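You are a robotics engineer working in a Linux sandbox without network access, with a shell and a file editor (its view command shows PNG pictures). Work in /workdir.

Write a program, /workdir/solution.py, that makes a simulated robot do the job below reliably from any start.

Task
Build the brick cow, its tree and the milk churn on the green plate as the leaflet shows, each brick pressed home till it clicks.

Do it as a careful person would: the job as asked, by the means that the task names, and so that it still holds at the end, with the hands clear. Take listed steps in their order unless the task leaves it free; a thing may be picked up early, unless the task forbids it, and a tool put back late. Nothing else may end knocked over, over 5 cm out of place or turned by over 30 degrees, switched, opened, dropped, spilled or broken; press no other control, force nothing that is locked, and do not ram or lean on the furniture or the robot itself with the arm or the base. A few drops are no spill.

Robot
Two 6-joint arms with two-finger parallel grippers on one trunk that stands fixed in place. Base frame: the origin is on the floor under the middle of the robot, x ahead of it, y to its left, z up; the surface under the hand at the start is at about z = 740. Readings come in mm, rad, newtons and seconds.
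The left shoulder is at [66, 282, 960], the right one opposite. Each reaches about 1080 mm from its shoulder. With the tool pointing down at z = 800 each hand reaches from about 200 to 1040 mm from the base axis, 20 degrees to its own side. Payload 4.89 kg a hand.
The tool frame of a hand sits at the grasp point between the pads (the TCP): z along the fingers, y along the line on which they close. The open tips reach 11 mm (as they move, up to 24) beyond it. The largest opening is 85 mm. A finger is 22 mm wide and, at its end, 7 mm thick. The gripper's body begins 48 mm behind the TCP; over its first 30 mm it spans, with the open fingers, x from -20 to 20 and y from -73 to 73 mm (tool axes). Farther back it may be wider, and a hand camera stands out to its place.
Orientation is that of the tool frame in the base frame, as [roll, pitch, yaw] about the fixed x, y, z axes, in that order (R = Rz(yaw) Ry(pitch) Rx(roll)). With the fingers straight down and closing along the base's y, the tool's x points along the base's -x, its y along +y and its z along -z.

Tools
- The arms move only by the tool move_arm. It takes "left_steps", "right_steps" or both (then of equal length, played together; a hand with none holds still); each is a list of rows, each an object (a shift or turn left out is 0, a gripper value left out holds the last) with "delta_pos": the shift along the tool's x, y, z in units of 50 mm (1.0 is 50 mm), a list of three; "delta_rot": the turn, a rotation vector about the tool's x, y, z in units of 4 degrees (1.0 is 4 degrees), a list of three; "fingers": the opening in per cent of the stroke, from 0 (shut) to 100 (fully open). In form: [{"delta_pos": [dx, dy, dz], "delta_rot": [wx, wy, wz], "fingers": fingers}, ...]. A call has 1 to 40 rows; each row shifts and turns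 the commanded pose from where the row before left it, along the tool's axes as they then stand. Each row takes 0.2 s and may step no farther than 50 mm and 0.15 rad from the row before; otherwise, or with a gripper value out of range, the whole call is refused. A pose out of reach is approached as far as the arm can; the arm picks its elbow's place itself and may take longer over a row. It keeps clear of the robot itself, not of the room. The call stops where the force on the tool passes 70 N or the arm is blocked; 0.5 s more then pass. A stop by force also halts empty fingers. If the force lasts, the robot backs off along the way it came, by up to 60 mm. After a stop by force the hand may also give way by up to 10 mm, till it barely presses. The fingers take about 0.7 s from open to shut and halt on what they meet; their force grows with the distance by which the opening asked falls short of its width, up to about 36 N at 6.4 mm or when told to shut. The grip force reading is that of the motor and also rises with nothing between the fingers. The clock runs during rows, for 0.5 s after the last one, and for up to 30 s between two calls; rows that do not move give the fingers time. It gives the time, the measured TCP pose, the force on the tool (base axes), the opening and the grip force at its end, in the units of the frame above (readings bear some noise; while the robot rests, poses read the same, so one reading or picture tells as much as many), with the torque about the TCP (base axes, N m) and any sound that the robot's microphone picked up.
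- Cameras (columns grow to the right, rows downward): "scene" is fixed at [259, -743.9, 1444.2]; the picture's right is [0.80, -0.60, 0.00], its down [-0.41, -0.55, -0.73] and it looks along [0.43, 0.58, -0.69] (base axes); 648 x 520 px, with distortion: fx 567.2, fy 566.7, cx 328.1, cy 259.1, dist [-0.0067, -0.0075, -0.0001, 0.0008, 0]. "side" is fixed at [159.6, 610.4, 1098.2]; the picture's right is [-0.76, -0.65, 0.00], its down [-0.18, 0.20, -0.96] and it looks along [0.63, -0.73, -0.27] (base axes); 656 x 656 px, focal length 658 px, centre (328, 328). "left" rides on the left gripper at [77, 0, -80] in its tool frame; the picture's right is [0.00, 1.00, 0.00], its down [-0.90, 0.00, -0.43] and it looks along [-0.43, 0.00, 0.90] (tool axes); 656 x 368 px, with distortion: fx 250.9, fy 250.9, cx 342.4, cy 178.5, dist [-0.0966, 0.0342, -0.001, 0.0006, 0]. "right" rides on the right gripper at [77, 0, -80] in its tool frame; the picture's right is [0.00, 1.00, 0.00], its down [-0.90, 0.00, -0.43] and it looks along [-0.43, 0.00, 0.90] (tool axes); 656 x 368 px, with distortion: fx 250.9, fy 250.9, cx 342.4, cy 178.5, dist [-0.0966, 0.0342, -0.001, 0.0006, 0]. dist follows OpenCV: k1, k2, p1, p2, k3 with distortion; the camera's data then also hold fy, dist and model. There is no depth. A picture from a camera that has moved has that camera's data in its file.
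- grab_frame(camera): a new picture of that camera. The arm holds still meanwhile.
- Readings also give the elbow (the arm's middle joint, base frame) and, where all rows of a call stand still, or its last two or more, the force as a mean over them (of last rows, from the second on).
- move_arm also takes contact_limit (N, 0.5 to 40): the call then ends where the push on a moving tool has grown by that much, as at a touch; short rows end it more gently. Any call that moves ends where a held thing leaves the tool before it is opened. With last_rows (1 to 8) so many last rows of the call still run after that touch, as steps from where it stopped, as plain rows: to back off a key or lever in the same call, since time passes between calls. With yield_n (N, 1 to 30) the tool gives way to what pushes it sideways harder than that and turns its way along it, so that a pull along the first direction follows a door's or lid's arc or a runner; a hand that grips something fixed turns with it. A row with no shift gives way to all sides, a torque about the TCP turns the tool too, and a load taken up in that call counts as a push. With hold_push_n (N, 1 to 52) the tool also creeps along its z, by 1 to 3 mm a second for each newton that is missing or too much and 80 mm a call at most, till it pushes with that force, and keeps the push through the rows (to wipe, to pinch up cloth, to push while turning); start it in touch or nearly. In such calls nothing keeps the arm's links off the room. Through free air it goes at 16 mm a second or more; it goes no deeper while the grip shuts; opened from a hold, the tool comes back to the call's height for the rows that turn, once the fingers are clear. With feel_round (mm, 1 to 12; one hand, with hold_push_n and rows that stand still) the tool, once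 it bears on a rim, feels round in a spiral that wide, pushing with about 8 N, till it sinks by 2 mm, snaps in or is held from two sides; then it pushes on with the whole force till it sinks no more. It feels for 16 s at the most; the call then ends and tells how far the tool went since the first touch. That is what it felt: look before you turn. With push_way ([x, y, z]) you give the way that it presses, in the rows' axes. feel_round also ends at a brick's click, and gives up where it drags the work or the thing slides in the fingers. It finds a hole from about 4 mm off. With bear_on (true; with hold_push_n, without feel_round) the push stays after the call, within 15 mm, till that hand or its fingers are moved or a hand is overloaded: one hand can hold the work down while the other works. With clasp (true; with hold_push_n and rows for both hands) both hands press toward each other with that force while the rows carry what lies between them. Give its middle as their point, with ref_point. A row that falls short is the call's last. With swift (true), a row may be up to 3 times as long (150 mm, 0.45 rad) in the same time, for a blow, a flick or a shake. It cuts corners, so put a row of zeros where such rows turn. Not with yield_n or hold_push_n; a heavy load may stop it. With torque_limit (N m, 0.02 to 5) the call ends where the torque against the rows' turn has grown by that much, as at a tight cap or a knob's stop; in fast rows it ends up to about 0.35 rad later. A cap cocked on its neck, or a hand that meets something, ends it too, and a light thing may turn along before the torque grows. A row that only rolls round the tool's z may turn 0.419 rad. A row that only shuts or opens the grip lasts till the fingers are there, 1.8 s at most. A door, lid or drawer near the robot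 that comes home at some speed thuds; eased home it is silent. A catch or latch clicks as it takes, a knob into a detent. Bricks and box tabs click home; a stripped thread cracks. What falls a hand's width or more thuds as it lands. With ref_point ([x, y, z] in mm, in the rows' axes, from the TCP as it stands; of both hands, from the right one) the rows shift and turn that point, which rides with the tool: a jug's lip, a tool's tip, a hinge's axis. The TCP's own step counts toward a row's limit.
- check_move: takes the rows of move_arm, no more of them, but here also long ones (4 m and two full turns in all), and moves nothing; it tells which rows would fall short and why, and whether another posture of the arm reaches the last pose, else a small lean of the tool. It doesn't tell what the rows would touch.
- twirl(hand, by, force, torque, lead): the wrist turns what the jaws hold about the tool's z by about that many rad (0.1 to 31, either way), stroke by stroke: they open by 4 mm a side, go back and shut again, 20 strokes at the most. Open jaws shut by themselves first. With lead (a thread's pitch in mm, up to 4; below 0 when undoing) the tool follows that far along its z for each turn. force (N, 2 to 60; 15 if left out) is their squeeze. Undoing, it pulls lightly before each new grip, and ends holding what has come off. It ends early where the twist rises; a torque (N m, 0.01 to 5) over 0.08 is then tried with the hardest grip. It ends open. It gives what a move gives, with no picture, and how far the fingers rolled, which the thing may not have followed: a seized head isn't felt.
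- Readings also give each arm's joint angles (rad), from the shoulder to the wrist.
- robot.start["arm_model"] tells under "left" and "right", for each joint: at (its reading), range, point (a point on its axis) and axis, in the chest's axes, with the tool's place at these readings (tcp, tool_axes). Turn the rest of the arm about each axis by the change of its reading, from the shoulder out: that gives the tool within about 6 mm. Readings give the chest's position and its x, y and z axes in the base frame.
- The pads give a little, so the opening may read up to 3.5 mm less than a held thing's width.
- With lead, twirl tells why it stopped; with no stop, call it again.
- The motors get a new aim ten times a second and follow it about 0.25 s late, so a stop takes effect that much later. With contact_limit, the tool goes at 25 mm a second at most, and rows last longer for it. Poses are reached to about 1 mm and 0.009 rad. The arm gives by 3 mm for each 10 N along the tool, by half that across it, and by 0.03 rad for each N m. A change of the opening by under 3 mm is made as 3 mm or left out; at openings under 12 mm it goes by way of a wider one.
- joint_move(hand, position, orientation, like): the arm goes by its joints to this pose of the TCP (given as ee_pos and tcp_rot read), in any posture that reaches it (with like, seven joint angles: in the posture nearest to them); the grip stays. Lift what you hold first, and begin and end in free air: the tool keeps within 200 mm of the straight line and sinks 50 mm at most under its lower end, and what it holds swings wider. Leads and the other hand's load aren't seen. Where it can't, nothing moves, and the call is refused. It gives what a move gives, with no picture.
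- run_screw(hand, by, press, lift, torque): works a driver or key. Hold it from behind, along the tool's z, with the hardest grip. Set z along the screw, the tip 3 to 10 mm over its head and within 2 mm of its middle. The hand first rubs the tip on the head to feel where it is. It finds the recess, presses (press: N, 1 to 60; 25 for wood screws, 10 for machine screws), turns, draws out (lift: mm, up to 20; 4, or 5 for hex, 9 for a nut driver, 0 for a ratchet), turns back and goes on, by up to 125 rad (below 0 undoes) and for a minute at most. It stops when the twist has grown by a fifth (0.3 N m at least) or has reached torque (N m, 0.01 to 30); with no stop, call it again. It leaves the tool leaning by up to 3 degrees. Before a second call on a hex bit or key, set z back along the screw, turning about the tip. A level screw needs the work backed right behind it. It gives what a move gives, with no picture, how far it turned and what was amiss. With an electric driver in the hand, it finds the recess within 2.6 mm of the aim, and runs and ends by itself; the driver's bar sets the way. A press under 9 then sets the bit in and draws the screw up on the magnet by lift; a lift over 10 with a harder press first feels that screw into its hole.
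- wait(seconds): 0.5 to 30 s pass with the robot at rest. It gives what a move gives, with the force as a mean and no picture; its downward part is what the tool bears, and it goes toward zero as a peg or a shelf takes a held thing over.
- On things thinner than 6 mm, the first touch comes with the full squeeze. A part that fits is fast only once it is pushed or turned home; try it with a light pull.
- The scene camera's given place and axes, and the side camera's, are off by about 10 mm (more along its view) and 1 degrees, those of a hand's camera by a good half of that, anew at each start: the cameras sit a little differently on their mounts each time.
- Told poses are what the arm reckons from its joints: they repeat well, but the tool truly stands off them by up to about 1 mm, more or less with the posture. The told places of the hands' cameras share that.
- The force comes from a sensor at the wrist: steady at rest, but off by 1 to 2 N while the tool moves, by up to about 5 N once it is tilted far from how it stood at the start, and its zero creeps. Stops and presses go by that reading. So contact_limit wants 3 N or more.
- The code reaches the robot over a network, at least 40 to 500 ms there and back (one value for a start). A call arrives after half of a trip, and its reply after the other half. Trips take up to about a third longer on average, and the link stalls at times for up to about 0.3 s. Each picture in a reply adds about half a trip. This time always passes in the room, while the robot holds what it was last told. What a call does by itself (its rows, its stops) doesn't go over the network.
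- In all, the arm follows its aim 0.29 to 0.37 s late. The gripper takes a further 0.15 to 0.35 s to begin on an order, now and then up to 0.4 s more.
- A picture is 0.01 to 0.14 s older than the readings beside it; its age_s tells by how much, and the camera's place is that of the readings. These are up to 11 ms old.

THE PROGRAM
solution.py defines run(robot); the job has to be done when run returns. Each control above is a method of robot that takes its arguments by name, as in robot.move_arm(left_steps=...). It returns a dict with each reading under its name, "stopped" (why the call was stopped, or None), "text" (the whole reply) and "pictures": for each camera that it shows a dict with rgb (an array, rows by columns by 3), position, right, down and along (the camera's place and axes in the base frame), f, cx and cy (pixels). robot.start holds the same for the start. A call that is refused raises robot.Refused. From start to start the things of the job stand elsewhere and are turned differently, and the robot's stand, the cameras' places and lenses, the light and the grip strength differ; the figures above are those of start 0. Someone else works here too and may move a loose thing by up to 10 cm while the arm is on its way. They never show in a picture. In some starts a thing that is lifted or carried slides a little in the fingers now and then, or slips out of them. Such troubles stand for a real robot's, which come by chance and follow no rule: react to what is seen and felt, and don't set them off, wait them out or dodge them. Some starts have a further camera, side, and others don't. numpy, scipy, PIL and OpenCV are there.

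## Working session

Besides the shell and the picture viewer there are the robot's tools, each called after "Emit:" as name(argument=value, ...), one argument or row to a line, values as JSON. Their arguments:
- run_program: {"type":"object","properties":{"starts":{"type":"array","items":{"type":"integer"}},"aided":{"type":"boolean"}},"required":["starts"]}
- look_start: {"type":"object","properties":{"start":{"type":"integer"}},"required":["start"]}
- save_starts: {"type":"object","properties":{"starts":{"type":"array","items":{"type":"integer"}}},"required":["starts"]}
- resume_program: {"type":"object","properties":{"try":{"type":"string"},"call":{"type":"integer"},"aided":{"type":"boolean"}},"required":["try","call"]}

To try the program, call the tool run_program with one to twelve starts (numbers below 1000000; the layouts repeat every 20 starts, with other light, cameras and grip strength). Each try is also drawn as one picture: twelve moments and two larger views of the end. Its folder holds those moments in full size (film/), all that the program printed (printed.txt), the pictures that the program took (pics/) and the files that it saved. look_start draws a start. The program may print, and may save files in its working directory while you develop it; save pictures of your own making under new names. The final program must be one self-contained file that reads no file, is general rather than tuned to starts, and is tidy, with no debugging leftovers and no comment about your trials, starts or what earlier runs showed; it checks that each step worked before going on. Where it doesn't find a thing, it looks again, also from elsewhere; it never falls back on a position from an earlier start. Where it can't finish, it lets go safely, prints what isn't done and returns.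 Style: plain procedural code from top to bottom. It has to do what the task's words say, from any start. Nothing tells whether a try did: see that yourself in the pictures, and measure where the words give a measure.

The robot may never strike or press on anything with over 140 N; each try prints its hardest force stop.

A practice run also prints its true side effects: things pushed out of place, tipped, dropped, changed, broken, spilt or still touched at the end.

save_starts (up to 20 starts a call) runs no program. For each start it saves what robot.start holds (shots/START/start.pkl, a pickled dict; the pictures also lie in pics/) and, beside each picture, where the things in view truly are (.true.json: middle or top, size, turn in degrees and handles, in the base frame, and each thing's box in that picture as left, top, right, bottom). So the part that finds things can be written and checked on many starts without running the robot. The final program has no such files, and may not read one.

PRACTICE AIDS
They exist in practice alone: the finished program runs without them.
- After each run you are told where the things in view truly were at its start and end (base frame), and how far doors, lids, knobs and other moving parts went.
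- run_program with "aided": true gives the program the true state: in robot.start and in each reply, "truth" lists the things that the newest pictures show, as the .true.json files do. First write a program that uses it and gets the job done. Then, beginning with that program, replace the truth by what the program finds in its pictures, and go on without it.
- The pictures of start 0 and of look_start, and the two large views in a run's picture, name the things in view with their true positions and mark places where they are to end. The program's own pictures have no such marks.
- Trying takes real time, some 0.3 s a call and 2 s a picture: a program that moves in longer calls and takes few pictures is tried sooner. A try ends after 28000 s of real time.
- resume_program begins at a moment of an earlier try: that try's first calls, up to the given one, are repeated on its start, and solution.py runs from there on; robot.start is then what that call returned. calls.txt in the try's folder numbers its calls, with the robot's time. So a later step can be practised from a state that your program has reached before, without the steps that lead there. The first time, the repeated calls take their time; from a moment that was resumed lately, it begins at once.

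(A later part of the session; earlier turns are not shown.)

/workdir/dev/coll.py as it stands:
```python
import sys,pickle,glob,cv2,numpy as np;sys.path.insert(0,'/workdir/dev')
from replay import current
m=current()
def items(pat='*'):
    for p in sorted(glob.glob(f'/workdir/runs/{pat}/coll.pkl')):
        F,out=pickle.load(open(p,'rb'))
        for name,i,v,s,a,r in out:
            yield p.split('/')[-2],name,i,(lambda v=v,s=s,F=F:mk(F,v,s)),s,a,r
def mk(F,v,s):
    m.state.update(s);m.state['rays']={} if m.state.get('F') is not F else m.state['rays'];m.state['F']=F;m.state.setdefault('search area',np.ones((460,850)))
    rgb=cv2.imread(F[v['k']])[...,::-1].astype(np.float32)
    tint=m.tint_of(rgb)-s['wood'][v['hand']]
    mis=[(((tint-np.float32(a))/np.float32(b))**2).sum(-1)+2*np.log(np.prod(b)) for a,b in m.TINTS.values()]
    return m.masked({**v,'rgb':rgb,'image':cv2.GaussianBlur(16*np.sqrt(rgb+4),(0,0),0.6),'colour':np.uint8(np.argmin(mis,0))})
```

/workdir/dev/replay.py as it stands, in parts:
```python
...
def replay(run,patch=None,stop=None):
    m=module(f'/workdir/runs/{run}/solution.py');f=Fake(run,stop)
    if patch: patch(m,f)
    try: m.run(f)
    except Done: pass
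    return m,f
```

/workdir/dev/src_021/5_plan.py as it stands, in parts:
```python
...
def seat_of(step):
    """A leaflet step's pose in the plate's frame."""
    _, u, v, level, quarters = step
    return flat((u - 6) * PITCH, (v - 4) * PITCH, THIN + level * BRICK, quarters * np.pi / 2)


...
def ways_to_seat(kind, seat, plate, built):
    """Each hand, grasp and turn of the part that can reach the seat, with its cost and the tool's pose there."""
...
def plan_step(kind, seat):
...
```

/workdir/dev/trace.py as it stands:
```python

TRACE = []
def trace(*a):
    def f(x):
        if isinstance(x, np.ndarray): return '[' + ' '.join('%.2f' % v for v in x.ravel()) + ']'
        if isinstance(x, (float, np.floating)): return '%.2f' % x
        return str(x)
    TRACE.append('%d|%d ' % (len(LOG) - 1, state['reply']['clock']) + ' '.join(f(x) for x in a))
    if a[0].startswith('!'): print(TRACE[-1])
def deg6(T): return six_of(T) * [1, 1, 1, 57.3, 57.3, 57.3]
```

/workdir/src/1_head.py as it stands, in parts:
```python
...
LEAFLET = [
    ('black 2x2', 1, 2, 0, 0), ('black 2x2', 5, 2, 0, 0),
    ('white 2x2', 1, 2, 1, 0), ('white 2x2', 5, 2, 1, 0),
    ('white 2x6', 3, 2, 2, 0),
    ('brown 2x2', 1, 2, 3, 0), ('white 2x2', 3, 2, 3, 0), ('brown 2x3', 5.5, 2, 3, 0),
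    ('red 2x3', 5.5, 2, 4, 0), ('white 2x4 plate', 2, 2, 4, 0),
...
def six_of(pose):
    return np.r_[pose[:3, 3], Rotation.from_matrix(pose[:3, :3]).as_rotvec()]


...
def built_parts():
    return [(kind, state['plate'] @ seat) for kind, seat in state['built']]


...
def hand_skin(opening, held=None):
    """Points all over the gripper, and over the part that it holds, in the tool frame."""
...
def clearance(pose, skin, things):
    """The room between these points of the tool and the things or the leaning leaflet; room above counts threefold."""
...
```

```bash
cd /workdir && cat src/4_survey.py src/5_plan.py
```

```text
# ---------------------------------------------------------------- looking round

def survey_height():
    return max([state['table'] + 190] + [pose[2, 3] + 80 for _, pose in built_parts()])


def survey(shift=0):
    """Pictures of the whole table in front of the robot, each hand taking its own side."""
    views = []
    columns = [('right', -100), ('right', -350), ('right', -600), ('left', 150), ('left', 400)]
    for number, (hand, y) in enumerate(columns):
        rows = [(470, 0), (590, 0), (710, 0), (830, 0), (830, 0.4)]
        for x, tilt in rows[::-1] if number % 2 else rows:
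            if travel(hand, drawn_in(hand, stance(x - abs(shift), y + 2 * shift, survey_height(), 0, tilt))):
                views.append(look(hand))
    return views


def hand_for(xy):
    """The hand that looks at a spot: the one at work, if it gets there easily."""
    hand = state['busy']
    if hand is None or SIDE[hand] * xy[1] < -150 or arm_span(hand, stance(*xy, 800))[0] > 840:
        return 'left' if xy[1] > 0 else 'right'
    return hand


def views_round(xy):
    """Pictures of the table round a spot."""
    hand, views = hand_for(xy), []
    for dx, dy in ((-70, -80), (40, -80), (150, -80), (150, 80), (40, 80), (-70, 80)):
        pose = drawn_in(hand, stance(np.clip(xy[0] + dx, 430, 880), xy[1] + dy, survey_height(), 0, 0.3 * (xy[0] + dx > 880)))
        if clearance(pose, hand_skin(85), []) > 10 and travel(hand, pose, 85):
            views.append(look(hand))
    return views


def views_of(hand, point, sides):
    """Pictures of a point from these sides, each given as the tool's turn from the arm's line, its tilt and the distance."""
    azimuth, views = arm_span(hand, stance(*point[:2], 850))[1], []
    for yaw, tilt, distance in sides:
        pose = stance(0, 0, 0, azimuth + yaw, tilt)
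        pose[:3, 3] = point - carry(pose @ CAMERA_MOUNT, np.array([0, -0.2, 1]) * distance)
        poses = (drawn_in(hand, raised(pose, up)) for up in range(0, 200, 10))
        pose = next((pose for pose in poses if clearance(pose, hand_skin(85), obstacles()) > 25 and wrist_clear(hand, pose)), None)
        if pose is not None and arm_span(hand, pose)[0] > 200 and travel(hand, pose):
            views.append(look(hand))
    return views


def find_plate():
    """Finds the plate again after it has been moved. Gives the views that show it, or None."""
    for shift in (None, 0):
        views = views_round(state['plate'][:2, 3]) if shift is None else survey(shift)
        rough = plate_in(colour_map(views))
        if rough is not None:
            yaw = heading(state['plate']) + wrap(2 * (heading(rough) - heading(state['plate']))) / 2
            state['plate'] = scan(views, PLATE, square_round(rough[:2, 3], 20), state['table'], yaw + np.radians(np.arange(-4, 4.1)))[2]
            trace('!plate found', deg6(state['plate']))  # DEV
            return views
    return None


def calibrate(hand):
    """Finds how the hand's camera sits from pictures of the plate's studs. Gives the plate's pose, or None."""
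    plate = state['plate']
    views = views_of(hand, plate[:3, 3], [(0, 0, 207), (1.1, 0, 177), (1.1, 0.4, 197), (0, 0.4, 177),
                                          (0, -0.3, 197), (-1.1, 0, 177), (-1.1, 0.4, 197)])
    if len(views) < 5:
        return None
    places, yaws = square_round(plate[:2, 3], 18), heading(plate) + np.radians([-3, -1.5, 0, 1.5, 3])
    sightings = [max((scan([view], PLATE, places, plate[2, 3] + dz, yaws) for dz in range(-15, 16, 5)),
                     key=lambda found: found[0])[2] for view in views]
    for _ in range(2):
        seen = [inv(camera_of(view)) @ pose @ nudge(fit(view, [(PLATE, pose)], pose, (10, 10, 10, 0.1, 0.1, 0.1), (4, 3, 2, 2, 1.5, 1.5))[0])
                for view, pose in zip(views, sightings)]

        def misses(both):
            return np.concatenate([six_of(inv(plate @ nudge(both[6:])) @ view['tool'] @ CAMERA_MOUNT @ nudge(both) @ pose)
                                   * (1, 1, 0.5, 60, 60, 150) for view, pose in zip(views, seen)])

        best = least_squares(misses, np.zeros(12), loss='soft_l1', f_scale=0.3, x_scale=(1, 1, 1, 0.01, 0.01, 0.01) * 2)
        state['mount'][hand], plate = CAMERA_MOUNT @ nudge(best.x), plate @ nudge(best.x[6:])
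        views, sightings = [masked(view) for view in views], [plate] * len(views)
    trace('calibrated', hand, deg6(nudge(best.x)), 'plate', deg6(plate), 'worst', abs(best.fun).reshape(-1, 6).max(1))  # DEV
    if (abs(best.fun).reshape(-1, 6).max(1) > 0.9).sum() < 2:
        return plate
    state['mount'][hand] = CAMERA_MOUNT
    return None


def mark_areas(colours):
    """Notes where parts may be put, which is among the others, and where fallen ones are sought: on all the bare table."""
    corners = np.vstack([part_corners(*thing) for thing in obstacles()])
    among = cv2.fillConvexPoly(np.zeros(colours.shape, np.uint8), cv2.convexHull(np.int32(cell_of(corners)[::-1]).T.copy()), 1)
    state['work area'] = 2 * cv2.distanceTransform(among, cv2.DIST_L2, 5)
    bare = np.uint8(colours == 0) | cv2.dilate(among, np.ones((31, 31)))
    state['search area'] = cv2.erode(bare, np.ones((25, 25))) * (GRID_X[:, None] < state['foot'] - 8)


def get_ready():
    """Surveys the table, calibrates both cameras and lists the loose parts. Gives the survey's views, or None."""
    state['busy'] = 'left'
    for shift in (0, 50, -50):
        state['plate'] = None
        views = survey(shift)
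        colours = colour_map(views)
        state['plate'] = plate_in(colours)
        if state['plate'] is None:
            continue
        state['foot'] = leaflet_foot(colours)
        plates = [calibrate(hand) for hand in ('left', 'right')]
        if all(plate is not None for plate in plates):
            state['plate'], state['table'] = plates[1], np.mean([plate[2, 3] for plate in plates])
            colours = colour_map([masked(view) for view in views])
            state['foot'] = leaflet_foot(colours)
            take_stock(views)
            mark_areas(colours)
            return views
    return None


# ---------------------------------------------------------------- planning

def seat_of(step):
    """A leaflet step's pose in the plate's frame."""
    _, u, v, level, quarters = step
    return flat((u - 6) * PITCH, (v - 4) * PITCH, THIN + level * BRICK, quarters * np.pi / 2)


def studs_under(kind, seat, built):
    """The studs that a part sits on, in its own frame."""
    below = [(PLATE, np.eye(4))] + built
    studs = np.vstack([carry(inv(seat) @ pose, np.c_[studs_of(other), np.full(len(studs_of(other)), KINDS[other][4])])
                       for other, pose in below])
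    return studs[(abs(studs[:, 2]) < 1) & (outside(kind, studs) < 0)]


def grasps(kind):
    """The ways to hold a part: a cost, the tool's pose in the part's frame, the frame of the pinch and the width."""
    shape, height, half = KINDS[kind][1], KINDS[kind][4], half_size(kind)
    count = {'box': 4, 'slope': 2, 'round': 24 if half[0] > 10 else 12}[shape]
    ways = []
    for yaw in np.arange(count) * 2 * np.pi / count:
        length, width = 2 * (half if abs(np.cos(yaw)) > 0.5 else half[::-1])
        offsets = [offset for offset in (0, 8, -8, 24, -24) if offset == 0 or abs(offset) < length / 2 - 14]
        for tilt in np.radians([0, 15, -15, 30, -30]) if width < 70 else []:
            for offset in offsets:
                pinch = flat(0, 0, 0, yaw) @ flat(offset, 0, height / 2)
                lowest = (6.5 if height == BRICK else 1.2) - height / 2
                tip = fingertip(width)
                pose = pinch @ stance((6 - tip) * np.sin(tilt), 0, lowest + tip * np.cos(tilt) + 11 * abs(np.sin(tilt)), 0, tilt)
                cost = (tilt / 0.26) ** 2 * (1.5 if height == BRICK else 6) + 1.5 * (width > length)
                ways.append({'cost': cost, 'pose': pose, 'pinch': pinch, 'width': width})
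    return ways


def strain(hand, pose):
    """What a working pose costs the arm: more if it has failed repeatedly, infinite if it or the pose above it is out of reach."""
    if not (reachable(hand, pose) and reachable(hand, raised(pose, 35))):
        return np.inf
    span, azimuth = arm_span(hand, pose)
    failures = sum(hand == other and abs((pose - there) * (60, 60, 60, 1)).max() < 7 for other, there in state['failed'])
    return 0.1 * wrap(heading(pose) - azimuth) ** 2 + max(span - 760, 0) / 60 + 2 * max(failures - 1, 0)


def crowding(pose, width, things):
    """What the lack of room costs a grasp; infinite if the fingers don't fit."""
    room = min(clearance(pose, hand_skin(width + more), things) for more in (0, 7))
    return np.inf if room < 2 else 0.3 * max(7 - room, 0)


def cheapest(options):
    """The best of (cost, plan, poses with the things round them), looking at the room only where it matters."""
    best = None
    for cost, plan, stops in sorted((one for one in options if one[0] < np.inf), key=lambda one: one[0]):
        if best is not None and cost >= best['cost']:
            break
        for pose, things in stops:
            cost += crowding(pose, plan['grasp']['width'], things) if cost < np.inf else 0
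        if cost < (np.inf if best is None else best['cost']):
            best = {**plan, 'cost': cost}
    return best


def ways_to_seat(kind, seat, plate, built):
    """Each hand, grasp and turn of the part that can reach the seat, with its cost and the tool's pose there."""
    middle = studs_under(kind, seat, built).mean(0)
    turn = np.pi / 6 if half_size(kind)[0] < 10 else symmetry(kind)
    ways = []
    for grasp in grasps(kind):
        for spin in (flat(0, 0, 0, yaw) for yaw in np.arange(0, 6.28, turn)):
            off_middle = np.hypot(*((spin @ grasp['pinch'])[:2, 3] - middle[:2]))
            pose = plate @ seat @ spin @ grasp['pose']
            for hand in SIDE if off_middle < 10 else []:
                cost = grasp['cost'] + 0.4 * off_middle + strain(hand, pose)
                if cost < np.inf:
                    ways.append((cost, {'hand': hand, 'grasp': grasp, 'seat': seat @ spin}, pose))
    return ways


def direct_plan(parts, ways):
    """The best way for one hand to take one of the parts straight to its seat, or None."""
    options = []
    for part in parts:
        things = obstacles(part)
        for cost, plan, pose in ways:
            pick = part['pose'] @ plan['grasp']['pose']
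            cost += strain(plan['hand'], pick) + 0.3 * (plan['hand'] != state['busy'])
            options.append((cost, {**plan, 'part': part}, [(pick, things), (pose, things)]))
    return cheapest(options)


def free_spots(part, near):
    """Spots on the table with room for the part and the fingers, the nearest to the given place first."""
    radius = np.linalg.norm(half_size(part['kind']))
    spots = np.stack(np.meshgrid(GRID_X[::10], GRID_Y[::10], [state['table']]), -1).reshape(-1, 3)
    spots = spots[state['work area'][cell_of(spots)] > radius]
    room = state['foot'][cell_of(spots)[1]] - spots[:, 0] - 40
    for kind, pose in obstacles(part):
        room = np.minimum(room, outside(kind, carry(inv(pose), spots)) - (25 if kind == PLATE else 0))
    order = np.argsort(np.linalg.norm(spots[:, :2] - near, axis=1) + 12 * np.maximum(radius + 35 - room, 0))
    return spots[order][room[order] > radius + 5]


def moving_plan(part, pose):
    """The best way for one hand to move a loose part to a pose on the table, or None."""
    things, options = obstacles(part), []
    for grasp in grasps(part['kind']):
        stops = [(where @ grasp['pose'], things) for where in (part['pose'], pose)]
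        for hand in SIDE:
            cost = 0.5 * grasp['cost'] + 0.1 * np.hypot(*grasp['pinch'][:2, 3]) + sum(strain(hand, stop) for stop, _ in stops)
            options.append((cost, {'hand': hand, 'grasp': grasp, 'part': part, 'spot': pose}, stops))
    return cheapest(options)


def relay_plan(parts, ways):
    """The best way to put one of the parts where a hand can take it to its seat well, or None."""
    best = None
    for part in parts:
        start = part['pose']
        for spot in free_spots(part, (0.75 * state['plate'][0, 3] + 100, 0))[:36:3]:
            for yaw in heading(start) + np.array([0, 0.7, -0.7, 1.6, -1.6]):
                first = moving_plan(part, flat(*spot, yaw))
                if first is not None and (best is None or first['cost'] + ways[0][0] < best['cost'] - 0.3):
                    part['pose'] = first['spot']
                    second = direct_plan([part], ways)
                    part['pose'] = start
                    if second is not None and (best is None or first['cost'] + second['cost'] < best['cost']):
                        best = {**first, 'cost': first['cost'] + second['cost']}
            if best is not None and best['cost'] < ways[0][0] + 2:
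                return best
    return best


def clearing_plan(part):
    """The best way to take a close neighbour of the part out of the fingers' way, or None."""
    others = [other for other in state['loose'] if other is not part]
    gaps = [outside(part['kind'], carry(inv(part['pose']), part_corners(other['kind'], other['pose']))).min() for other in others]
    for gap, other in sorted(zip(gaps, others), key=lambda pair: pair[0]):
        for spot in free_spots(other, other['pose'][:2, 3])[:12] if gap < 30 else []:
            plan = moving_plan(other, flat(*spot, heading(other['pose'])))
            if plan is not None:
                return plan
    return None


def plan_step(kind, seat):
    parts = [part for part in state['loose'] if part['kind'] == kind]
    parts = [part for part in parts if part['pose'][2, 3] > state['table'] + 3] or parts
    things = [(PLATE, state['plate'])] + built_parts()
    ways = ways_to_seat(kind, seat, state['plate'], state['built'])
    ways = sorted(((cost, plan, pose) for cost, plan, pose in ways if clearance(pose, hand_skin(plan['grasp']['width']), things) > 2),
                  key=lambda way: way[0])
    if not (ways and parts):
        return None
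    direct = direct_plan(parts, ways)
    if direct is not None and direct['cost'] < ways[0][0] + 4:
        return direct
    relay = relay_plan(parts, ways)
    if direct is None:
        return relay or clearing_plan(parts[0])
    return relay if relay is not None and relay['cost'] + 2.5 < direct['cost'] else direct


def pressing_plan(top):
    """The best hand and pose for resting the shut fingertips on the studs at this pose, or None."""
    things, options = obstacles(), []
    for tilt in (0, 0.2, -0.2, 0.4, -0.4):
        for yaw in heading(top) + np.arange(4) * np.pi / 2:
            pose = stance(*top[:3, 3], yaw, tilt) @ flat(0, 0, -fingertip(0))
            pose = raised(pose, 11 * abs(np.sin(tilt)))
            for hand in SIDE:
                cost = strain(hand, pose) + 40 * tilt ** 2 + 0.5 * (hand != state['busy'])
                cost += 0.1 * abs(wrap(yaw - heading(state['aim'][hand])))
                options.append((cost, {'hand': hand, 'pose': pose, 'grasp': {'width': 0}}, [(raised(pose, 3), things)]))
    return cheapest(options)


def building_cost(plate):
    """How awkward the seats are for the arms with the plate counted this way round."""
    built, total = [], 0
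    for step in LEAFLET:
        things = [(kind, plate @ seat) for kind, seat in built]
        best = cheapest((cost, plan, [(pose, things)]) for cost, plan, pose in ways_to_seat(step[0], seat_of(step), plate, built))
        total += 1000 if best is None else best['cost']
        built.append((step[0], seat_of(step)))
    return total
```

```bash
cd /workdir && cat dev/droptest.py dev/faults.py dev/sum.sh dev/tr.sh dev/drops.sh; cat /tmp/stand.py; ls runs | tail -30
```

```text
# ---------------------------------------------------------------- dev: drop test
import copy as _copy
CASES = []
_look, _lying, _trace = look, lying_pose, trace
def trace(*a):
    _trace(*(('*' + a[0][1:],) + a[1:] if a[0].startswith('!') else a))
def look(hand):
    v = _look(hand); v['k'] = sum(l[0] == 'grab_frame' for l in LOG) - 1; return v
def _truth():
    out = {}
    for l in LOG[-14:]:
        t = l[2].get('truth') or []
        for x in (t.get('things', []) if isinstance(t, dict) else t): out[x['name'], tuple(np.round(np.array(x['centre']) / 5))] = x
    return list(out.values())
def lying_pose(views, kind, middle):
    t0 = _time.time(); r = _lying(views, kind, middle)
    snap = _copy.deepcopy({k: state[k] for k in ('mount', 'plate', 'built', 'loose', 'held', 'table', 'wood', 'foot', 'work area', 'search area')})
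    T = _truth(); T = min(T, key=lambda x: np.linalg.norm(np.array(x['centre']) - middle)) if T else None
    CASES.append((len(LOG) - 1, kind, middle, [{k: x for k, x in v.items() if k not in ('image', 'colour', 'seen')} for v in views], snap, r, T))
    _pickle.dump(CASES, open('cases.pkl', 'wb'))
    if T: trace('truth', T['name'], T['centre'], 'yaw', T['yaw'], 'tilt', T['tilt'], 'time', _time.time() - t0)
    return r
def build():
    rng = np.random.default_rng(int(abs(state['reply']['left_ee_pos'][0]) * 10 + abs(state['reply']['right_ee_pos'][1]) * 1000) + SEED)
    views = get_ready()
    state['plate'] = min(state['plate'], state['plate'] @ flat(0, 0, 0, np.pi), key=building_cost)
    account_for_all(views)
    for step in LEAFLET[:rng.integers(*BUILD)]:
        if not add_part(step): return
    res = []
    for n in range(DROPS):
        part = state['loose'][rng.integers(len(state['loose']))]
        mode = MODES[rng.integers(len(MODES))]
        for _ in range(30):
            P = state['plate']
            if mode == 'plate': xy = carry(P, np.r_[rng.uniform(-90, 90), rng.uniform(-5, 55), 0])
            elif mode == 'edge': xy = carry(P, np.r_[rng.uniform(-90, 90), rng.choice([-1, 1]) * rng.uniform(60, 76), 0])
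            elif mode == 'cow': xy = carry(P, np.r_[rng.uniform(-100, 20), -32 + rng.uniform(-28, 28), 0])
            elif mode == 'part': xy = state['loose'][rng.integers(len(state['loose']))]['pose'][:3, 3] + np.r_[rng.uniform(-20, 20, 2), 0]
            else: xy = free_spots(part, P[:2, 3] + rng.uniform(-200, 200, 2))[0]
            plan = moving_plan(part, flat(xy[0], xy[1], 960, heading(part['pose']) + rng.uniform(-1, 1)))
            if plan is not None: break
        if plan is None or not pick(plan):
            search(part['pose'][:2, 3], part); continue
        hand, held = plan['hand'], state['held']
        pose = plan['spot'] @ inv(held['grip'])
        if mode == 'tilt':
            for _ in range(20):
                t = stance(*pose[:3, 3], heading(pose), rng.choice([-1, 1]) * rng.uniform(0.7, 1.0))
                if reachable(hand, raised(t, -60)): pose = t; break
        skin = hand_skin(held['width'] + 10, held)
        while clearance(raised(pose, -10), skin, obstacles()) > 60 and pose[2, 3] > 830: pose = raised(pose, -10)
        pose = drawn_in(hand, raised(pose, rng.uniform(0, 40)))
        travel(hand, pose)
        trace('!DROP', n, part['kind'], mode, pose[:3, 3])
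        let_go()
        c0 = len(LOG)
        search(tool(hand)[:2, 3])
        trace('!RESULT', part['kind'], mode, 'missing', missing(), 'calls', len(LOG) - c0)
        res.append('%s/%s/%s' % (part['kind'], mode, 'FAIL' if missing() else len(LOG) - c0))
        if missing(): break
    print('; '.join(res))
    del LEAFLET[len(state['built']):]
SEED, BUILD, DROPS, MODES = 1, (2, 13), 7, ['plate', 'edge', 'cow', 'cow', 'part', 'tilt', 'tilt']

# ---------------------------------------------------------------- dev: fault injection
_add, _press, _line_up = add_part, press, line_up
RNG = np.random.default_rng(0)
FAULT = {}
def drag_plate():
    kind, pose = built_parts()[-1]
    for _ in range(200):
        D = flat(*RNG.uniform(-60, 60, 2), 0, RNG.uniform(-0.2, 0.2))
        new = state['plate'] @ D
        if np.hypot(*D[:2, 3]) < 12: continue
        ok = all(outside(PLATE, carry(inv(state['plate'] @ flat(*t * D[:2, 3], 0, t * heading(D))), part_corners(p['kind'], p['pose']))).min() > 6 for p in state['loose'] for t in (0.5, 1))
        if ok and part_corners(PLATE, new)[:, 0].max() < state['foot'].min() - 15 and part_corners(PLATE, new)[:, 0].min() > 440: break
    else:
        trace('!FAULT no room to drag'); return
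    hand = state['busy']; g = grasps(kind)
    g = min(g, key=lambda w: w['cost'] + strain(hand, pose @ w['pose']) + crowding(pose @ w['pose'], w['width'], [t for t in obstacles() if abs(t[1] - pose).max() > 1e-6]))
    at = pose @ g['pose']
    set_fingers(hand, g['width'] + 10); travel(hand, raised(at, 35)); move(hand, raised(at, 2), step=8); set_fingers(hand, 0)
    to = new @ inv(state['plate']) @ raised(at, 2)
    move(hand, to, step=4); set_fingers(hand, g['width'] + 10); move(hand, raised(to, 40))
    trace('!FAULT dragged plate to', deg6(new))
def crowd(kind):
    part = next(p for p in state['loose'] if p['kind'] == kind)
    for other in [p for p in state['loose'] if p['kind'] in ('lime 2x2', 'red 2x3', 'brown 2x4')]:
        for s in (1, -1):
            spot = part['pose'] @ flat(0, s * (16 + 5 + half_size(other['kind'])[0]), 0, np.pi / 2)
            if not all(outside(k, carry(inv(p), part_corners(other['kind'], spot))).min() > 4 for k, p in obstacles(other)): continue
            plan = moving_plan(other, spot)
            if plan is not None and pick(plan):
                put_away(spot); trace('!FAULT crowded', kind, other['kind']); return
    trace('!FAULT no crowding')
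def add_part(step):
    global RNG
    n = len(state['built'])
    if n == 0:
        RNG = np.random.default_rng(int(state['plate'][0, 3] * 100))
        FAULT.update(drag=RNG.choice([1, 5, 6, 11]), miss=set(RNG.choice(20, 3)))
    if n == FAULT['drag']: drag_plate()
    if n == 4: crowd(step[0])
    return _add(step)
def line_up(pose, away, studs):
    n = len(state['built'])
    if n in FAULT['miss'] and not away.any():
        FAULT['miss'].discard(n); a = RNG.uniform(0, 6.3); r = RNG.uniform(1, 2.5)
        pose = pose @ flat(r * np.cos(a), r * np.sin(a), 0); trace('!FAULT aim off', r)
    return _line_up(pose, away, studs)
def press(hand, force, allowed, lean=None):
    if lean is not None and np.any(lean) and not FAULT.get('leaned'):
        FAULT['leaned'] = True; lean = -0.7 * lean; trace('!FAULT wrong lean')
    return _press(hand, force, allowed, lean)
#!/bin/bash
# summary of a batch
for r in /workdir/runs/$1_*; do
echo "$(basename $r) grip $(grep gripped $r/trace.txt | head -1 | awk '{print $4}') clicks $(grep reply $r/trace.txt | grep -o click | wc -l) pops $(grep reply $r/trace.txt | grep -o pop | wc -l) thuds $(grep reply $r/trace.txt | grep -o thud | wc -l) t $(tail -1 $r/trace.txt | cut -d' ' -f1): $(grep ' !' $r/trace.txt | grep -v '!voted\|!lying\|!search' | sed 's/^\([0-9]*\)|[0-9]* !/\1 /; s/ \[.*//; s/ width.*//' | tr '\n' ';' | cut -c1-400)"
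done
#!/bin/bash
awk -F'|' -v a=$2 -v b=$3 '$1+0>=a && $1+0<=b && NF>1' /workdir/runs/$1/trace.txt | sed 's/the force on the tool changed.*/touch/; s/(the readings.*//; s/; the commanded.*//' | cut -c1-150
#!/bin/bash
grep -E "\*DROP|\*lying|truth|\*right|\*no |\*RESULT|reached|pinched|\*missed|\*voted|pop" /workdir/runs/$1/trace.txt | sed 's/\.00\b//g; s/two-by-//; s/ brick//; s/|[0-9]* / /' | cut -c1-170
import sys,time;sys.path.insert(0,'/workdir/dev')
from cases import *
from multiprocessing import Pool
C=list(cases('01[89]*'))
def fat(v): return {**v,'image':v['image'].astype(np.float32),'seen':v['seen'].astype(np.float32)}
def best(views,kind,mid):
    col=m.KINDS[kind][0]
    tries=[(*m.scan(views,k,m.square_round(mid,int(m.half_size(k).max())-4),m.state['table']),k) for k in m.KINDS if m.KINDS[k][0]==col]
    merit,share,pose,k=max(tries,key=lambda o:o[0])
    up=m.holes_seen(views,k,pose); dn=m.holes_seen(views,k,pose@m.stance(0,0,m.KINDS[k][4]+4.5))
    return share,k,m.has_room(k,pose),up,dn
def one(i):
    run,call,kind,mid,mkv,s,r,T=C[i]
    views=mkv()[:-6]
    if not views: return (0,'none')
    share,k,room,up,dn=best(views,kind,mid)
    return share,'%.2f %s:%d %s -> %s room %d up %.2f dn %.2f'%(share,run[2:].replace('start',''),call,kind,k,room,up,dn)+(' T %s tilt %d z %d'%(T['name'][-22:],T['tilt'],T['centre'][2]) if T and np.linalg.norm(mid-T['centre'])<40 else '')
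with Pool(2) as P:
    for o in sorted(P.map(one,range(len(C))),reverse=True)[:42]: print(o[1])
print(len(C))
for f in sorted(glob.glob('/tmp/stocks_021*.pkl')):
    for e in pickle.load(open(f,'rb')):
        if e['what']=='lying':
            m.state.update(e['state']); print(f[-11:-4],e['call'],e['kind'],best([fat(v) for v in e['views'][:-6]],e['kind'],e['middle']))
021_start42
021_start43
021_start44
021_start45
021_start46
021_start47
021_start48
021_start49
021_start50
021_start51
022_start52
022_start53
022_start54
022_start55
022_start56
022_start57
022_start58
022_start59
022_start60
022_start64
022_start66
022_start67
023_start61
023_start62
023_start63
023_start65
023_start68
023_start69
023_start70
023_start71
```

```bash
cd /workdir && dev/tr.sh 023_start71 140 230 | head -70; echo ------; dev/tr.sh 023_start70 440 520 | head -60; ls /tmp/*.pkl /tmp/*.py | head -50; cat dev/stocks.py dev/cases.py dev/replay.py
```

```text
149|265 stock 1 19 of 19 []
149|265 PLAN 1 black 2x2 right direct 0.32 at [763.00 77.00] grasp [0.00 0.00 -90.01] tilt 0.00
151|268 sight black 2x2 scan 0.74 fit 0.85 moved [-0.48 -0.16 -0.49 1.13]
155|276 gripped 31.50 43.50 off [0.26 0.20 0.33 -0.06 -0.23 0.13] seen [0.10 0.02 -0.02] 0.70 free [1.94 -2.02 -1.12]
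158|281 held dx -0.16 [-0.00 -0.08] 0.82 free [0.61 -0.70 -0.76]
158|281 plate [-0.12 -0.28 -0.26 0.04 -0.08 -0.32] fit 0.98
158|281 rim 0
158|281 seat [0.01 0.03 -0.02] 1.00
160|284 reply None stopped in row 1 (right hand): the held thing left the tool
162|288 !dropped black 2x2
162|288 !search [624.90 -34.60]
174|304 stock 1 18 of 19 ['black 2x2']
174|304 !voted black 2x2 [628.00 -34.00 763.73] 3.69
186|328 !lying black 2x2 [628.00 -34.00 759.73] 8.95 misfit 22.29 centre [627.15 -32.22 759.27] up [-0.17 0.98 0.05] x [-0.16 -0.08 0.98]
186|328 !righting left width 31.80 approach [0.23 -0.47 -0.85] release [0.42 0.57 -0.71] up [0.12 0.16 0.98] at [749.25 2.42 742.99]
190|342 reached [0.35 -0.44 0.03 0.04 -0.28 -0.15]
191|344 pinched 32.50
194|353 reply None stopped in row 12 (left hand): touch
194|353 set down [4.71 0.58 -3.92 -0.02 0.09 0.11] [-1.00 -1.10 0.80]
209|376 !plate found [634.00 19.00 739.73 0.00 0.00 82.88]
221|392 stock 0 16 of 19 ['black 2x2', 'white 2x4 plate', 'brown round']
221|392 !voted black 2x2 [752.00 1.00 755.73] 3.48
------
440|613 plate [-0.17 -0.39 0.12 0.20 -0.11 -0.03] fit 0.86
440|613 rim 0
443|617  press 6.00 h 3.89 F 6.40 side [0.11 -1.12] xy [-0.02 0.03]
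444|618  press 8.00 h 3.79 F 11.40 side [0.32 -2.53] xy [-0.02 0.13]
445|619  press 10.00 h 3.79 F 16.00 side [0.83 -3.74] xy [-0.02 0.23]
446|620  press 12.00 h 3.69 F 20.60 side [0.74 -4.65] xy [-0.02 0.33]
447|621  press 14.00 h 3.69 F 25.10 side [1.14 -5.56] xy [-0.02 0.43]
448|622  press 16.00 h 3.69 F 27.10 side [0.95 -5.97] xy [-0.02 0.53]
450|625 !no click from above white 2x4
450|625 PLAN 10 white 2x4 right direct 0.82 at [628.76 -281.70] grasp [-8.00 0.00 180.01] tilt 0.00
452|628 sight white 2x4 scan 0.87 fit 0.98 moved [0.90 2.75 -0.13 -0.00]
456|634 gripped 31.60 20.10 off [-0.49 -0.20 0.16 -0.05 -0.02 -0.14] seen [0.16 -0.02 0.09] 0.92 free [0.18 -0.05 0.05]
459|637 held dx 0.02 [-0.01 -0.02] 0.90 free [0.48 -0.28 -0.26]
459|637 plate [0.07 0.65 -0.13 -0.12 0.09 0.03] fit 0.97
459|637 rim 0
459|637 seat [-0.05 0.09 0.03] 0.97
462|641 hover [0.23 -0.36 6.60 -0.22 0.12 0.05] 0.45 0.00
464|643 hover [-0.70 -0.02 6.60 -0.16 0.18 0.11] 0.72 0.00
466|645 hover [0.21 -0.27 7.35 -0.16 -0.22 -0.23] 0.39 0.00
467|647  press 6.00 h 3.26 F 5.40 side [0.00 -2.03] xy [0.25 -0.04]
468|648  press 8.00 h 2.96 F 9.00 side [0.10 -3.14] xy [0.25 0.06]
469|649  press 10.00 h 2.56 F 13.30 side [0.10 -4.06] xy [0.25 0.16]
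470|650  press 12.00 h 0.26 F 12.50 side [0.80 -3.96] xy [0.15 0.37]
471|651 reply click None
471|651  press 14.00 h 0.16 F 15.90 side [1.30 -4.07] xy [0.25 0.37]
474|656 !no plan brown 2x4
/tmp/a.py
/tmp/cal.pkl
/tmp/cm.py
/tmp/cov.py
/tmp/l.py
/tmp/leaf.py
/tmp/lime.py
/tmp/p.py
/tmp/res.pkl
/tmp/rivals.py
/tmp/s.py
/tmp/seats_021_start40.pkl
/tmp/seats_021_start41.pkl
/tmp/seats_021_start42.pkl
/tmp/seats_021_start43.pkl
/tmp/seats_021_start44.pkl
/tmp/seats_021_start45.pkl
/tmp/seats_021_start46.pkl
/tmp/seats_021_start47.pkl
/tmp/seats_021_start48.pkl
/tmp/seats_021_start49.pkl
/tmp/seats_021_start50.pkl
/tmp/st2.py
/tmp/stand.py
/tmp/stocks_021_start40.pkl
/tmp/stocks_021_start41.pkl
/tmp/stocks_021_start42.pkl
/tmp/stocks_021_start43.pkl
/tmp/stocks_021_start44.pkl
/tmp/stocks_021_start45.pkl
/tmp/stocks_021_start46.pkl
/tmp/stocks_021_start47.pkl
/tmp/stocks_021_start48.pkl
/tmp/stocks_021_start49.pkl
/tmp/stocks_021_start50.pkl
/tmp/stocks_021_start51.pkl
/tmp/t1.py
/tmp/t2.py
/tmp/t3.py
/tmp/t4.py
/tmp/t5.py
/tmp/t6.py
/tmp/t7.py
/tmp/v.py
/tmp/vp.py
/tmp/x1.py
/tmp/y.py
# collects the views of every take_stock / sight_part / find_fallen of a run
import sys,glob,pickle,copy,numpy as np
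sys.path.insert(0,'/workdir/dev')
from replay import *
def slim(v): return {k:(x.astype(np.float16) if k=='image' else x.astype(np.uint8) if k=='seen' else x) for k,x in v.items()}
for run in sys.argv[1:]:
    out=[]
    def patch(m,f):
        keys=('plate','built','mount','table','loose','foot','search area','work area','busy')
        def st(): return copy.deepcopy({k:m.state.get(k) for k in keys})
        old=m.take_stock; olds=m.sight_part; oldl=m.look; oldp=m.lying_pose
        last=[None]
        def look(hand): last[0]=oldl(hand); return last[0]
        def take_stock(views):
            s=st(); old(views); out.append({'what':'stock','call':f.i,'state':s,'views':[slim(v) for v in views],'after':st()})
        def sight_part(plan,opening):
            s=st(); p=copy.deepcopy(plan['part']); r=olds(plan,opening)
            out.append({'what':'sight','call':f.i,'state':s,'views':[slim(last[0])],'part':p,'ok':r,'pose':plan['part']['pose']}); return r
        def lying_pose(views,kind,middle):
            r=oldp(views,kind,middle); out.append({'what':'lying','call':f.i,'state':st(),'views':[slim(v) for v in views],'kind':kind,'middle':middle,'result':r}); return r
        m.take_stock=take_stock; m.sight_part=sight_part; m.look=look; m.lying_pose=lying_pose
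    try: replay(run,patch)
    except AssertionError as e: print('diverged')
    pickle.dump(out,open(f'/tmp/stocks_{run}.pkl','wb')); print(run,len(out),flush=True)
import sys,pickle,glob,cv2,numpy as np;sys.path.insert(0,'/workdir/dev')
from coll import m,mk
def cases(pat='018*'):
    for p in sorted(glob.glob(f'/workdir/runs/{pat}/cases.pkl')):
        d=p[:-10];F=[f for f in sorted(glob.glob(d+'/pics/*.png'),key=lambda f:int(f.split('/')[-1].split('_')[0])) if '/000_' not in f]
        for call,kind,mid,vs,s,r,T in pickle.load(open(p,'rb')):
            yield d.split('/')[-1],call,kind,mid,(lambda vs=vs,s=s,F=F:[mk(F,v,s) for v in vs]),s,r,T
def strip(views,kind,mid,pose,n=6,R=42,size=130,raw=False):
    row=[]
    for v in views[:n]:
        loc=m.carry(m.inv(m.camera_of(v)),mid);c=m.pixels(v,loc);r=R*v['focal'][0]/loc[2];z=size/(2*r)
        M=np.array([[z,0,size/2-z*c[0]],[0,z,size/2-z*c[1]]])
        im=np.uint8(np.clip(v['rgb'][...,::-1],0,255));vt=m.votes_for(v,kind)
        a=cv2.warpAffine(im,M,(size,size),flags=cv2.INTER_CUBIC);b=cv2.warpAffine(np.uint8(128+100*vt),M,(size,size),flags=0)
        b=np.dstack([b]*3)
        if pose is not None:
            q=m.pixels(v,m.carry(m.inv(m.camera_of(v))@pose,m.hull_points(kind)))*z+M[:,2]
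            cv2.polylines(b,[cv2.convexHull(np.int32(q.round()))],True,(0,0,255),1)
        row+=[a,b]
    row+=[np.zeros((size,size,3),np.uint8)]*(2*n-len(row))
    return np.hstack(row)
if __name__=='__main__':
    rows=[];want=sys.argv[1:]
    for run,call,kind,mid,mkv,s,r,T in cases('*'):
        if f'{run}:{call}' in want:
            im=strip(mkv(),kind,mid,r[0]);cv2.putText(im,f'{run[9:]}:{call}',(2,12),0,0.45,(255,0,255),1);rows.append(im)
    cv2.imwrite('/tmp/a.png',np.vstack(rows))
import pickle,glob,cv2,numpy as np,types,re
class Done(Exception): pass
class Fake:
    class Refused(Exception): pass
    def __init__(s,run,stop=None):
        d='/workdir/runs/'+run
        s.L=pickle.load(open(d+'/log.pkl','rb'));s.i=0;s.start=s.L[0][2];s.k=0;s.stop=stop
        s.F=[f for f in sorted(glob.glob(d+'/pics/*.png'),key=lambda f:int(f.split('/')[-1].split('_')[0])) if '/000_' not in f]
    def __getattr__(s,name):
        def call(**kw):
            s.i+=1
            if s.i>=len(s.L) or s.i==s.stop: raise Done()
            n,k,r=s.L[s.i]; assert n==name,(s.i,n,name)
            if n=='grab_frame':
                r={**r,'pictures':{c:{**p,'rgb':cv2.imread(s.F[s.k])[...,::-1].copy()} for c,p in r['pictures'].items()}};s.k+=1
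            return r
        return call
def module(path):
    src=open(path).read().split('# ---------------------------------------------------------------- dev recorder')[0]
    m=types.ModuleType('m');exec(compile(src,path,'exec'),m.__dict__);m.trace=lambda *a:None;return m
def current():
    src=''.join(open(f).read() for f in sorted(glob.glob('/workdir/src/[1-9]_*.py')))+open('/workdir/dev/trace.py').read()
    m=types.ModuleType('m');exec(compile(src,'cur','exec'),m.__dict__);m.trace=lambda *a:None;return m
def replay(run,patch=None,stop=None):
    m=module(f'/workdir/runs/{run}/solution.py');f=Fake(run,stop)
    if patch: patch(m,f)
    try: m.run(f)
    except Done: pass
    return m,f
```

```bash
cd /workdir && dev/tr.sh 023_start70 474 600 | head -40; cat > /tmp/np.py <<'E'
import sys;sys.path.insert(0,'/workdir/dev')
from replay import *
import copy
m,f=replay('023_start70',stop=475)
s=m.state
print([ (p['kind'],np.round(m.six_of(p['pose']),2)) for p in s['loose']])
print('plate',m.six_of(s['plate']))
kind='brown 2x4';seat=m.seat_of(m.LEAFLET[11])
ways=m.ways_to_seat(kind,seat,s['plate'],s['built'])
things=[(m.PLATE,s['plate'])]+m.built_parts()
for c,p,pose in sorted(ways,key=lambda w:w[0])[:8]: print(round(c,2),p['hand'],p['grasp']['width'],m.clearance(pose,m.hand_skin(p['grasp']['width']),things))
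print(m.plan_step(kind,seat))
pickle.dump({k:v for k,v in s.items() if k not in('robot',)},open('/tmp/s70.pkl','wb'))
E
python3 /tmp/np.py 2>&1 | tail -30
```

```text
474|656 !no plan brown 2x4
525|706 stock 1 9 of 9 []
525|706 PLAN 11 brown 2x4 left direct 1.84 at [497.00 291.00] grasp [0.00 0.00 180.01] tilt 15.00
527|712 sight brown 2x4 scan 0.76 fit 0.99 moved [0.07 0.10 -0.20 0.21]
531|718 gripped 31.60 19.80 off [0.49 0.04 0.26 -0.02 0.02 0.28] seen [0.43 0.13 0.01] 0.98 free [0.57 0.02 -0.41]
534|725 held dx 0.11 [-0.04 -0.00] 0.91 free [0.83 -0.14 -0.26]
534|725 plate [0.28 -0.38 0.21 -0.15 -0.02 -0.05] fit 0.97
534|725 rim 0
534|725 seat [-0.02 -0.01 0.17] 0.98
537|730 hover [0.08 0.30 7.38 0.08 0.46 -0.32] 0.36 0.00
538|731  press 6.00 h 2.87 F 3.60 side [0.20 0.27] xy [0.12 -0.11]
539|732  press 8.00 h 2.57 F 7.00 side [-0.60 -0.15] xy [0.12 -0.11]
540|734  press 10.00 h 2.37 F 8.70 side [-0.80 -0.27] xy [0.12 -0.11]
541|735  press 12.00 h -0.13 F 9.00 side [-0.90 -0.57] xy [0.31 0.11]
542|736 reply click None
542|736  press 14.00 h -0.63 F 11.50 side [-1.30 -0.49] xy [0.41 0.12]
545|740 PLAN 12 pink slope right direct 1.13 at [567.00 -450.00] grasp [0.00 0.00 0.00] tilt 0.00
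548|747 sight pink slope scan 0.73 fit 0.99 moved [0.08 -0.19 -0.04 2.67]
552|753 gripped 31.60 20.00 off [0.00 -0.07 -0.34 -0.12 -0.01 0.17] seen [0.47 0.12 -0.08] 0.94 free [1.30 -0.24 -1.93]
555|759 held dx 0.13 [0.04 0.03] 0.86 free [1.74 -0.85 -1.51]
555|759 plate [-1.01 0.30 0.01 -0.09 0.18 -0.05] fit 0.97
555|759 rim 0
555|759 seat [-0.10 -0.03 0.01] 0.98
558|763 hover [0.06 0.54 6.63 0.02 -0.17 0.05] 0.55 0.00
560|765 hover [0.46 -0.20 6.63 0.14 -0.17 -0.06] 0.52 0.00
562|767 hover [0.00 -0.31 6.63 -0.26 -0.06 -0.12] 0.33 0.40
562|767 !FAULT wrong lean
563|769  press 6.00 h 3.01 F 4.10 side [0.49 -1.13] xy [0.51 0.28]
564|770  press 8.00 h 2.61 F 8.30 side [0.28 -2.17] xy [0.61 0.38]
565|771 reply pop None
565|771  press 10.00 h 2.21 F 10.90 side [0.17 -2.10] xy [1.31 0.09]
571|780 plate [0.22 -1.01 0.75 0.00 0.23 -0.01] fit 0.89
571|780 rim 0
574|784  press 6.00 h 0.61 F -0.20 side [0.10 -0.10] xy [-0.24 -0.15]
575|785  press 8.00 h -0.59 F 1.90 side [0.29 -0.22] xy [-0.23 -0.24]
576|786  press 10.00 h -0.69 F 4.80 side [0.07 -0.74] xy [-0.23 -0.24]
577|787 reply click None
577|787  press 12.00 h -0.79 F 9.10 side [-0.46 -1.48] xy [-0.53 -0.14]
578|788  press 14.00 h -1.19 F 13.30 side [-0.89 -2.32] xy [-1.03 0.16]
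579|789  press 16.00 h -1.29 F 18.10 side [-1.52 -2.07] xy [-0.93 0.16]
  File "/workdir/dev/replay.py", line 27, in replay
    try: m.run(f)
         ~~~~~^^^
  File "/workdir/runs/023_start70/solution.py", line 1670, in run
    build()
    ~~~~~^^
  File "/workdir/runs/023_start70/solution.py", line 1655, in build
    if not add_part(step):
           ~~~~~~~~^^^^^^
  File "/workdir/runs/023_start70/solution.py", line 1643, in add_part
    search(tool(hand)[:2, 3])
    ~~~~~~^^^^^^^^^^^^^^^^^^^
  File "/workdir/runs/023_start70/solution.py", line 1598, in search
    views = views_round(xy)
  File "/workdir/runs/023_start70/solution.py", line 757, in views_round
    if clearance(pose, hand_skin(85), []) > 10 and travel(hand, pose, 85):
                                                   ~~~~~~^^^^^^^^^^^^^^^^
  File "/workdir/runs/023_start70/solution.py", line 358, in travel
    if move(hand, *way, goal, opening=opening, step=45 if state['held'] is None else 25):
       ~~~~^^^^^^^^^^^^^^^^^^^^^^^^^^^^^^^^^^^^^^^^^^^^^^^^^^^^^^^^^^^^^^^^^^^^^^^^^^^^^
  File "/workdir/runs/023_start70/solution.py", line 316, in move
    if not send(hand, rows, **limits):
           ~~~~^^^^^^^^^^^^^^^^^^^^^^
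  File "/workdir/runs/023_start70/solution.py", line 296, in send
    state['reply'] = state['robot'].move_arm(**{hand + '_steps': rows[first:first + 40]}, **limits)
                     ~~~~~~~~~~~~~~~~~~~~~~~^^^^^^^^^^^^^^^^^^^^^^^^^^^^^^^^^^^^^^^^^^^^^^^^^^^^^^^
  File "/workdir/dev/replay.py", line 13, in call
    n,k,r=s.L[s.i]; assert n==name,(s.i,n,name)
                           ^^^^^^^
AssertionError: (103, 'grab_frame', 'move_arm')
```

```bash
cd /workdir && dev/tr.sh 023_start70 50 440 | grep -E '!|stock' | head -40; cat > /tmp/np.py <<'E'
import sys;sys.path.insert(0,'/workdir/dev')
from replay import *
import copy
def patch(m,f):
    src=open('/workdir/runs/023_start70/solution.py').read()
    exec(src[src.index('# ---------------------------------------------------------------- dev: fault'):],m.__dict__)
m,f=replay('023_start70',patch,stop=475)
s=m.state
print([ (p['kind'],np.round(m.six_of(p['pose']),2)) for p in s['loose']])
print('plate',m.six_of(s['plate']))
kind='brown 2x4';seat=m.seat_of(m.LEAFLET[11])
ways=m.ways_to_seat(kind,seat,s['plate'],s['built'])
things=[(m.PLATE,s['plate'])]+m.built_parts()
for c,p,pose in sorted(ways,key=lambda w:w[0])[:8]: print(round(c,2),p['hand'],p['grasp']['width'],m.clearance(pose,m.hand_skin(p['grasp']['width']),things))
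print(m.plan_step(kind,seat))
E
python3 /tmp/np.py 2>&1 | tail -30
```

```text
81|97 stock 20 20 of 20 []
90|129 !FAULT aim off 1.43
100|142 !no click black 2x2
112|155 !no click from above black 2x2
140|193 !FAULT dragged plate to [660.30 -284.52 739.66 -0.07 -0.08 -90.39]
149|206 !put back black 2x2
166|227 !plate found [659.00 -284.00 739.65 -0.00 -0.00 -90.01]
166|227 stock 0 19 of 19 []
239|330 !FAULT crowded white 2x6 brown 2x4
248|344 !FAULT aim off 1.73
263|362 !no click white 2x6
398|553 !no click white 2x4 plate
423|591 !FAULT aim off 2.09
437|608 !no click white 2x4
[('grey round', array([781.  , -28.  , 739.65,   0.  ,   0.  ,   1.11])), ('brown round', array([ 503.  , -488.  ,  739.65,    0.  ,    0.  ,    1.45])), ('brown round', array([6.2500e+02, 1.3900e+02, 7.3965e+02, 0.0000e+00, 0.0000e+00,
       1.1000e-01])), ('pink slope', array([ 5.6700e+02, -4.5000e+02,  7.3965e+02,  0.0000e+00,  0.0000e+00,
        1.1000e-01])), ('yellow round', array([ 544.  , -220.  ,  739.65,    0.  ,    0.  ,    1.57])), ('yellow round', array([ 410.  , -294.  ,  739.65,    0.  ,    0.  ,    0.  ])), ('lime 4x4 plate', array([ 729.  , -450.  ,  739.65,    0.  ,    0.  ,    1.55])), ('lime 2x2', array([ 429.  , -217.  ,  739.65,    0.  ,    0.  ,    1.56]))]
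plate [ 6.61138940e+02 -2.81971113e+02  7.39532339e+02 -3.31974594e-03
  4.11658858e-03 -1.57316472e+00]
0.0 right 31.8 5.884832786618745
0.0 right 31.8 5.884832786618745
1.52 right 31.8 5.910328204906705
1.52 right 31.8 5.910328204906705
1.52 right 31.8 6.16810173675708
1.52 right 31.8 6.16810173675708
1.58 left 31.8 6.16810173675708
1.58 left 31.8 6.16810173675708
None
```

```bash
cd /workdir && dev/tr.sh 023_start70 222 250; grep -n "brown 2x4" runs/023_start70/trace.txt | cut -c1-160
```

```text
222|305  press 6.00 h 3.42 F 4.60 side [0.60 -1.50] xy [-0.15 0.12]
223|306  press 8.00 h 3.02 F 8.80 side [0.91 -2.51] xy [-0.15 0.23]
224|308  press 10.00 h 0.72 F 8.60 side [0.31 -2.11] xy [-0.05 0.43]
225|309 reply click None
225|309  press 12.00 h -0.08 F 12.00 side [0.81 -3.01] xy [-0.15 0.23]
231|318 sight brown 2x4 scan 0.89 fit 0.99 moved [0.25 0.14 -0.39 0.54]
235|324 gripped 31.60 19.90 off [0.13 0.02 0.90 0.17 -0.21 0.28] seen [0.28 0.09 -0.15] 0.86 free [0.26 0.27 -0.54]
237|327 reply None stopped in row 7 (left hand): the held thing left the tool
239|330 !FAULT crowded white 2x6 brown 2x4
239|330 PLAN 4 white 2x6 left direct 0.15 at [464.00 41.00] grasp [0.00 0.00 180.01] tilt 0.00
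241|332 sight white 2x6 scan 0.87 fit 1.00 moved [-0.77 -0.04 -0.33 1.01]
245|338 gripped 31.60 19.80 off [-0.42 0.21 -0.06 -0.06 0.05 -0.04] seen [0.20 0.08 0.03] 0.94 free [0.08 0.24 -0.21]
248|344 held dx 0.04 [-0.03 -0.03] 0.88 free [-0.18 0.45 0.05]
248|344 plate [0.55 0.66 -0.45 0.10 -0.04 -0.01] fit 0.99
248|344 rim 0
248|344 seat [0.00 -0.04 0.03] 0.99
248|344 !FAULT aim off 1.73
92:231|318 sight brown 2x4 scan 0.89 fit 0.99 moved [0.25 0.14 -0.39 0.54]
95:239|330 !FAULT crowded white 2x6 brown 2x4
260:474|656 !no plan brown 2x4
262:525|706 PLAN 11 brown 2x4 left direct 1.84 at [497.00 291.00] grasp [0.00 0.00 180.01] tilt 15.00
263:527|712 sight brown 2x4 scan 0.76 fit 0.99 moved [0.07 0.10 -0.20 0.21]
```

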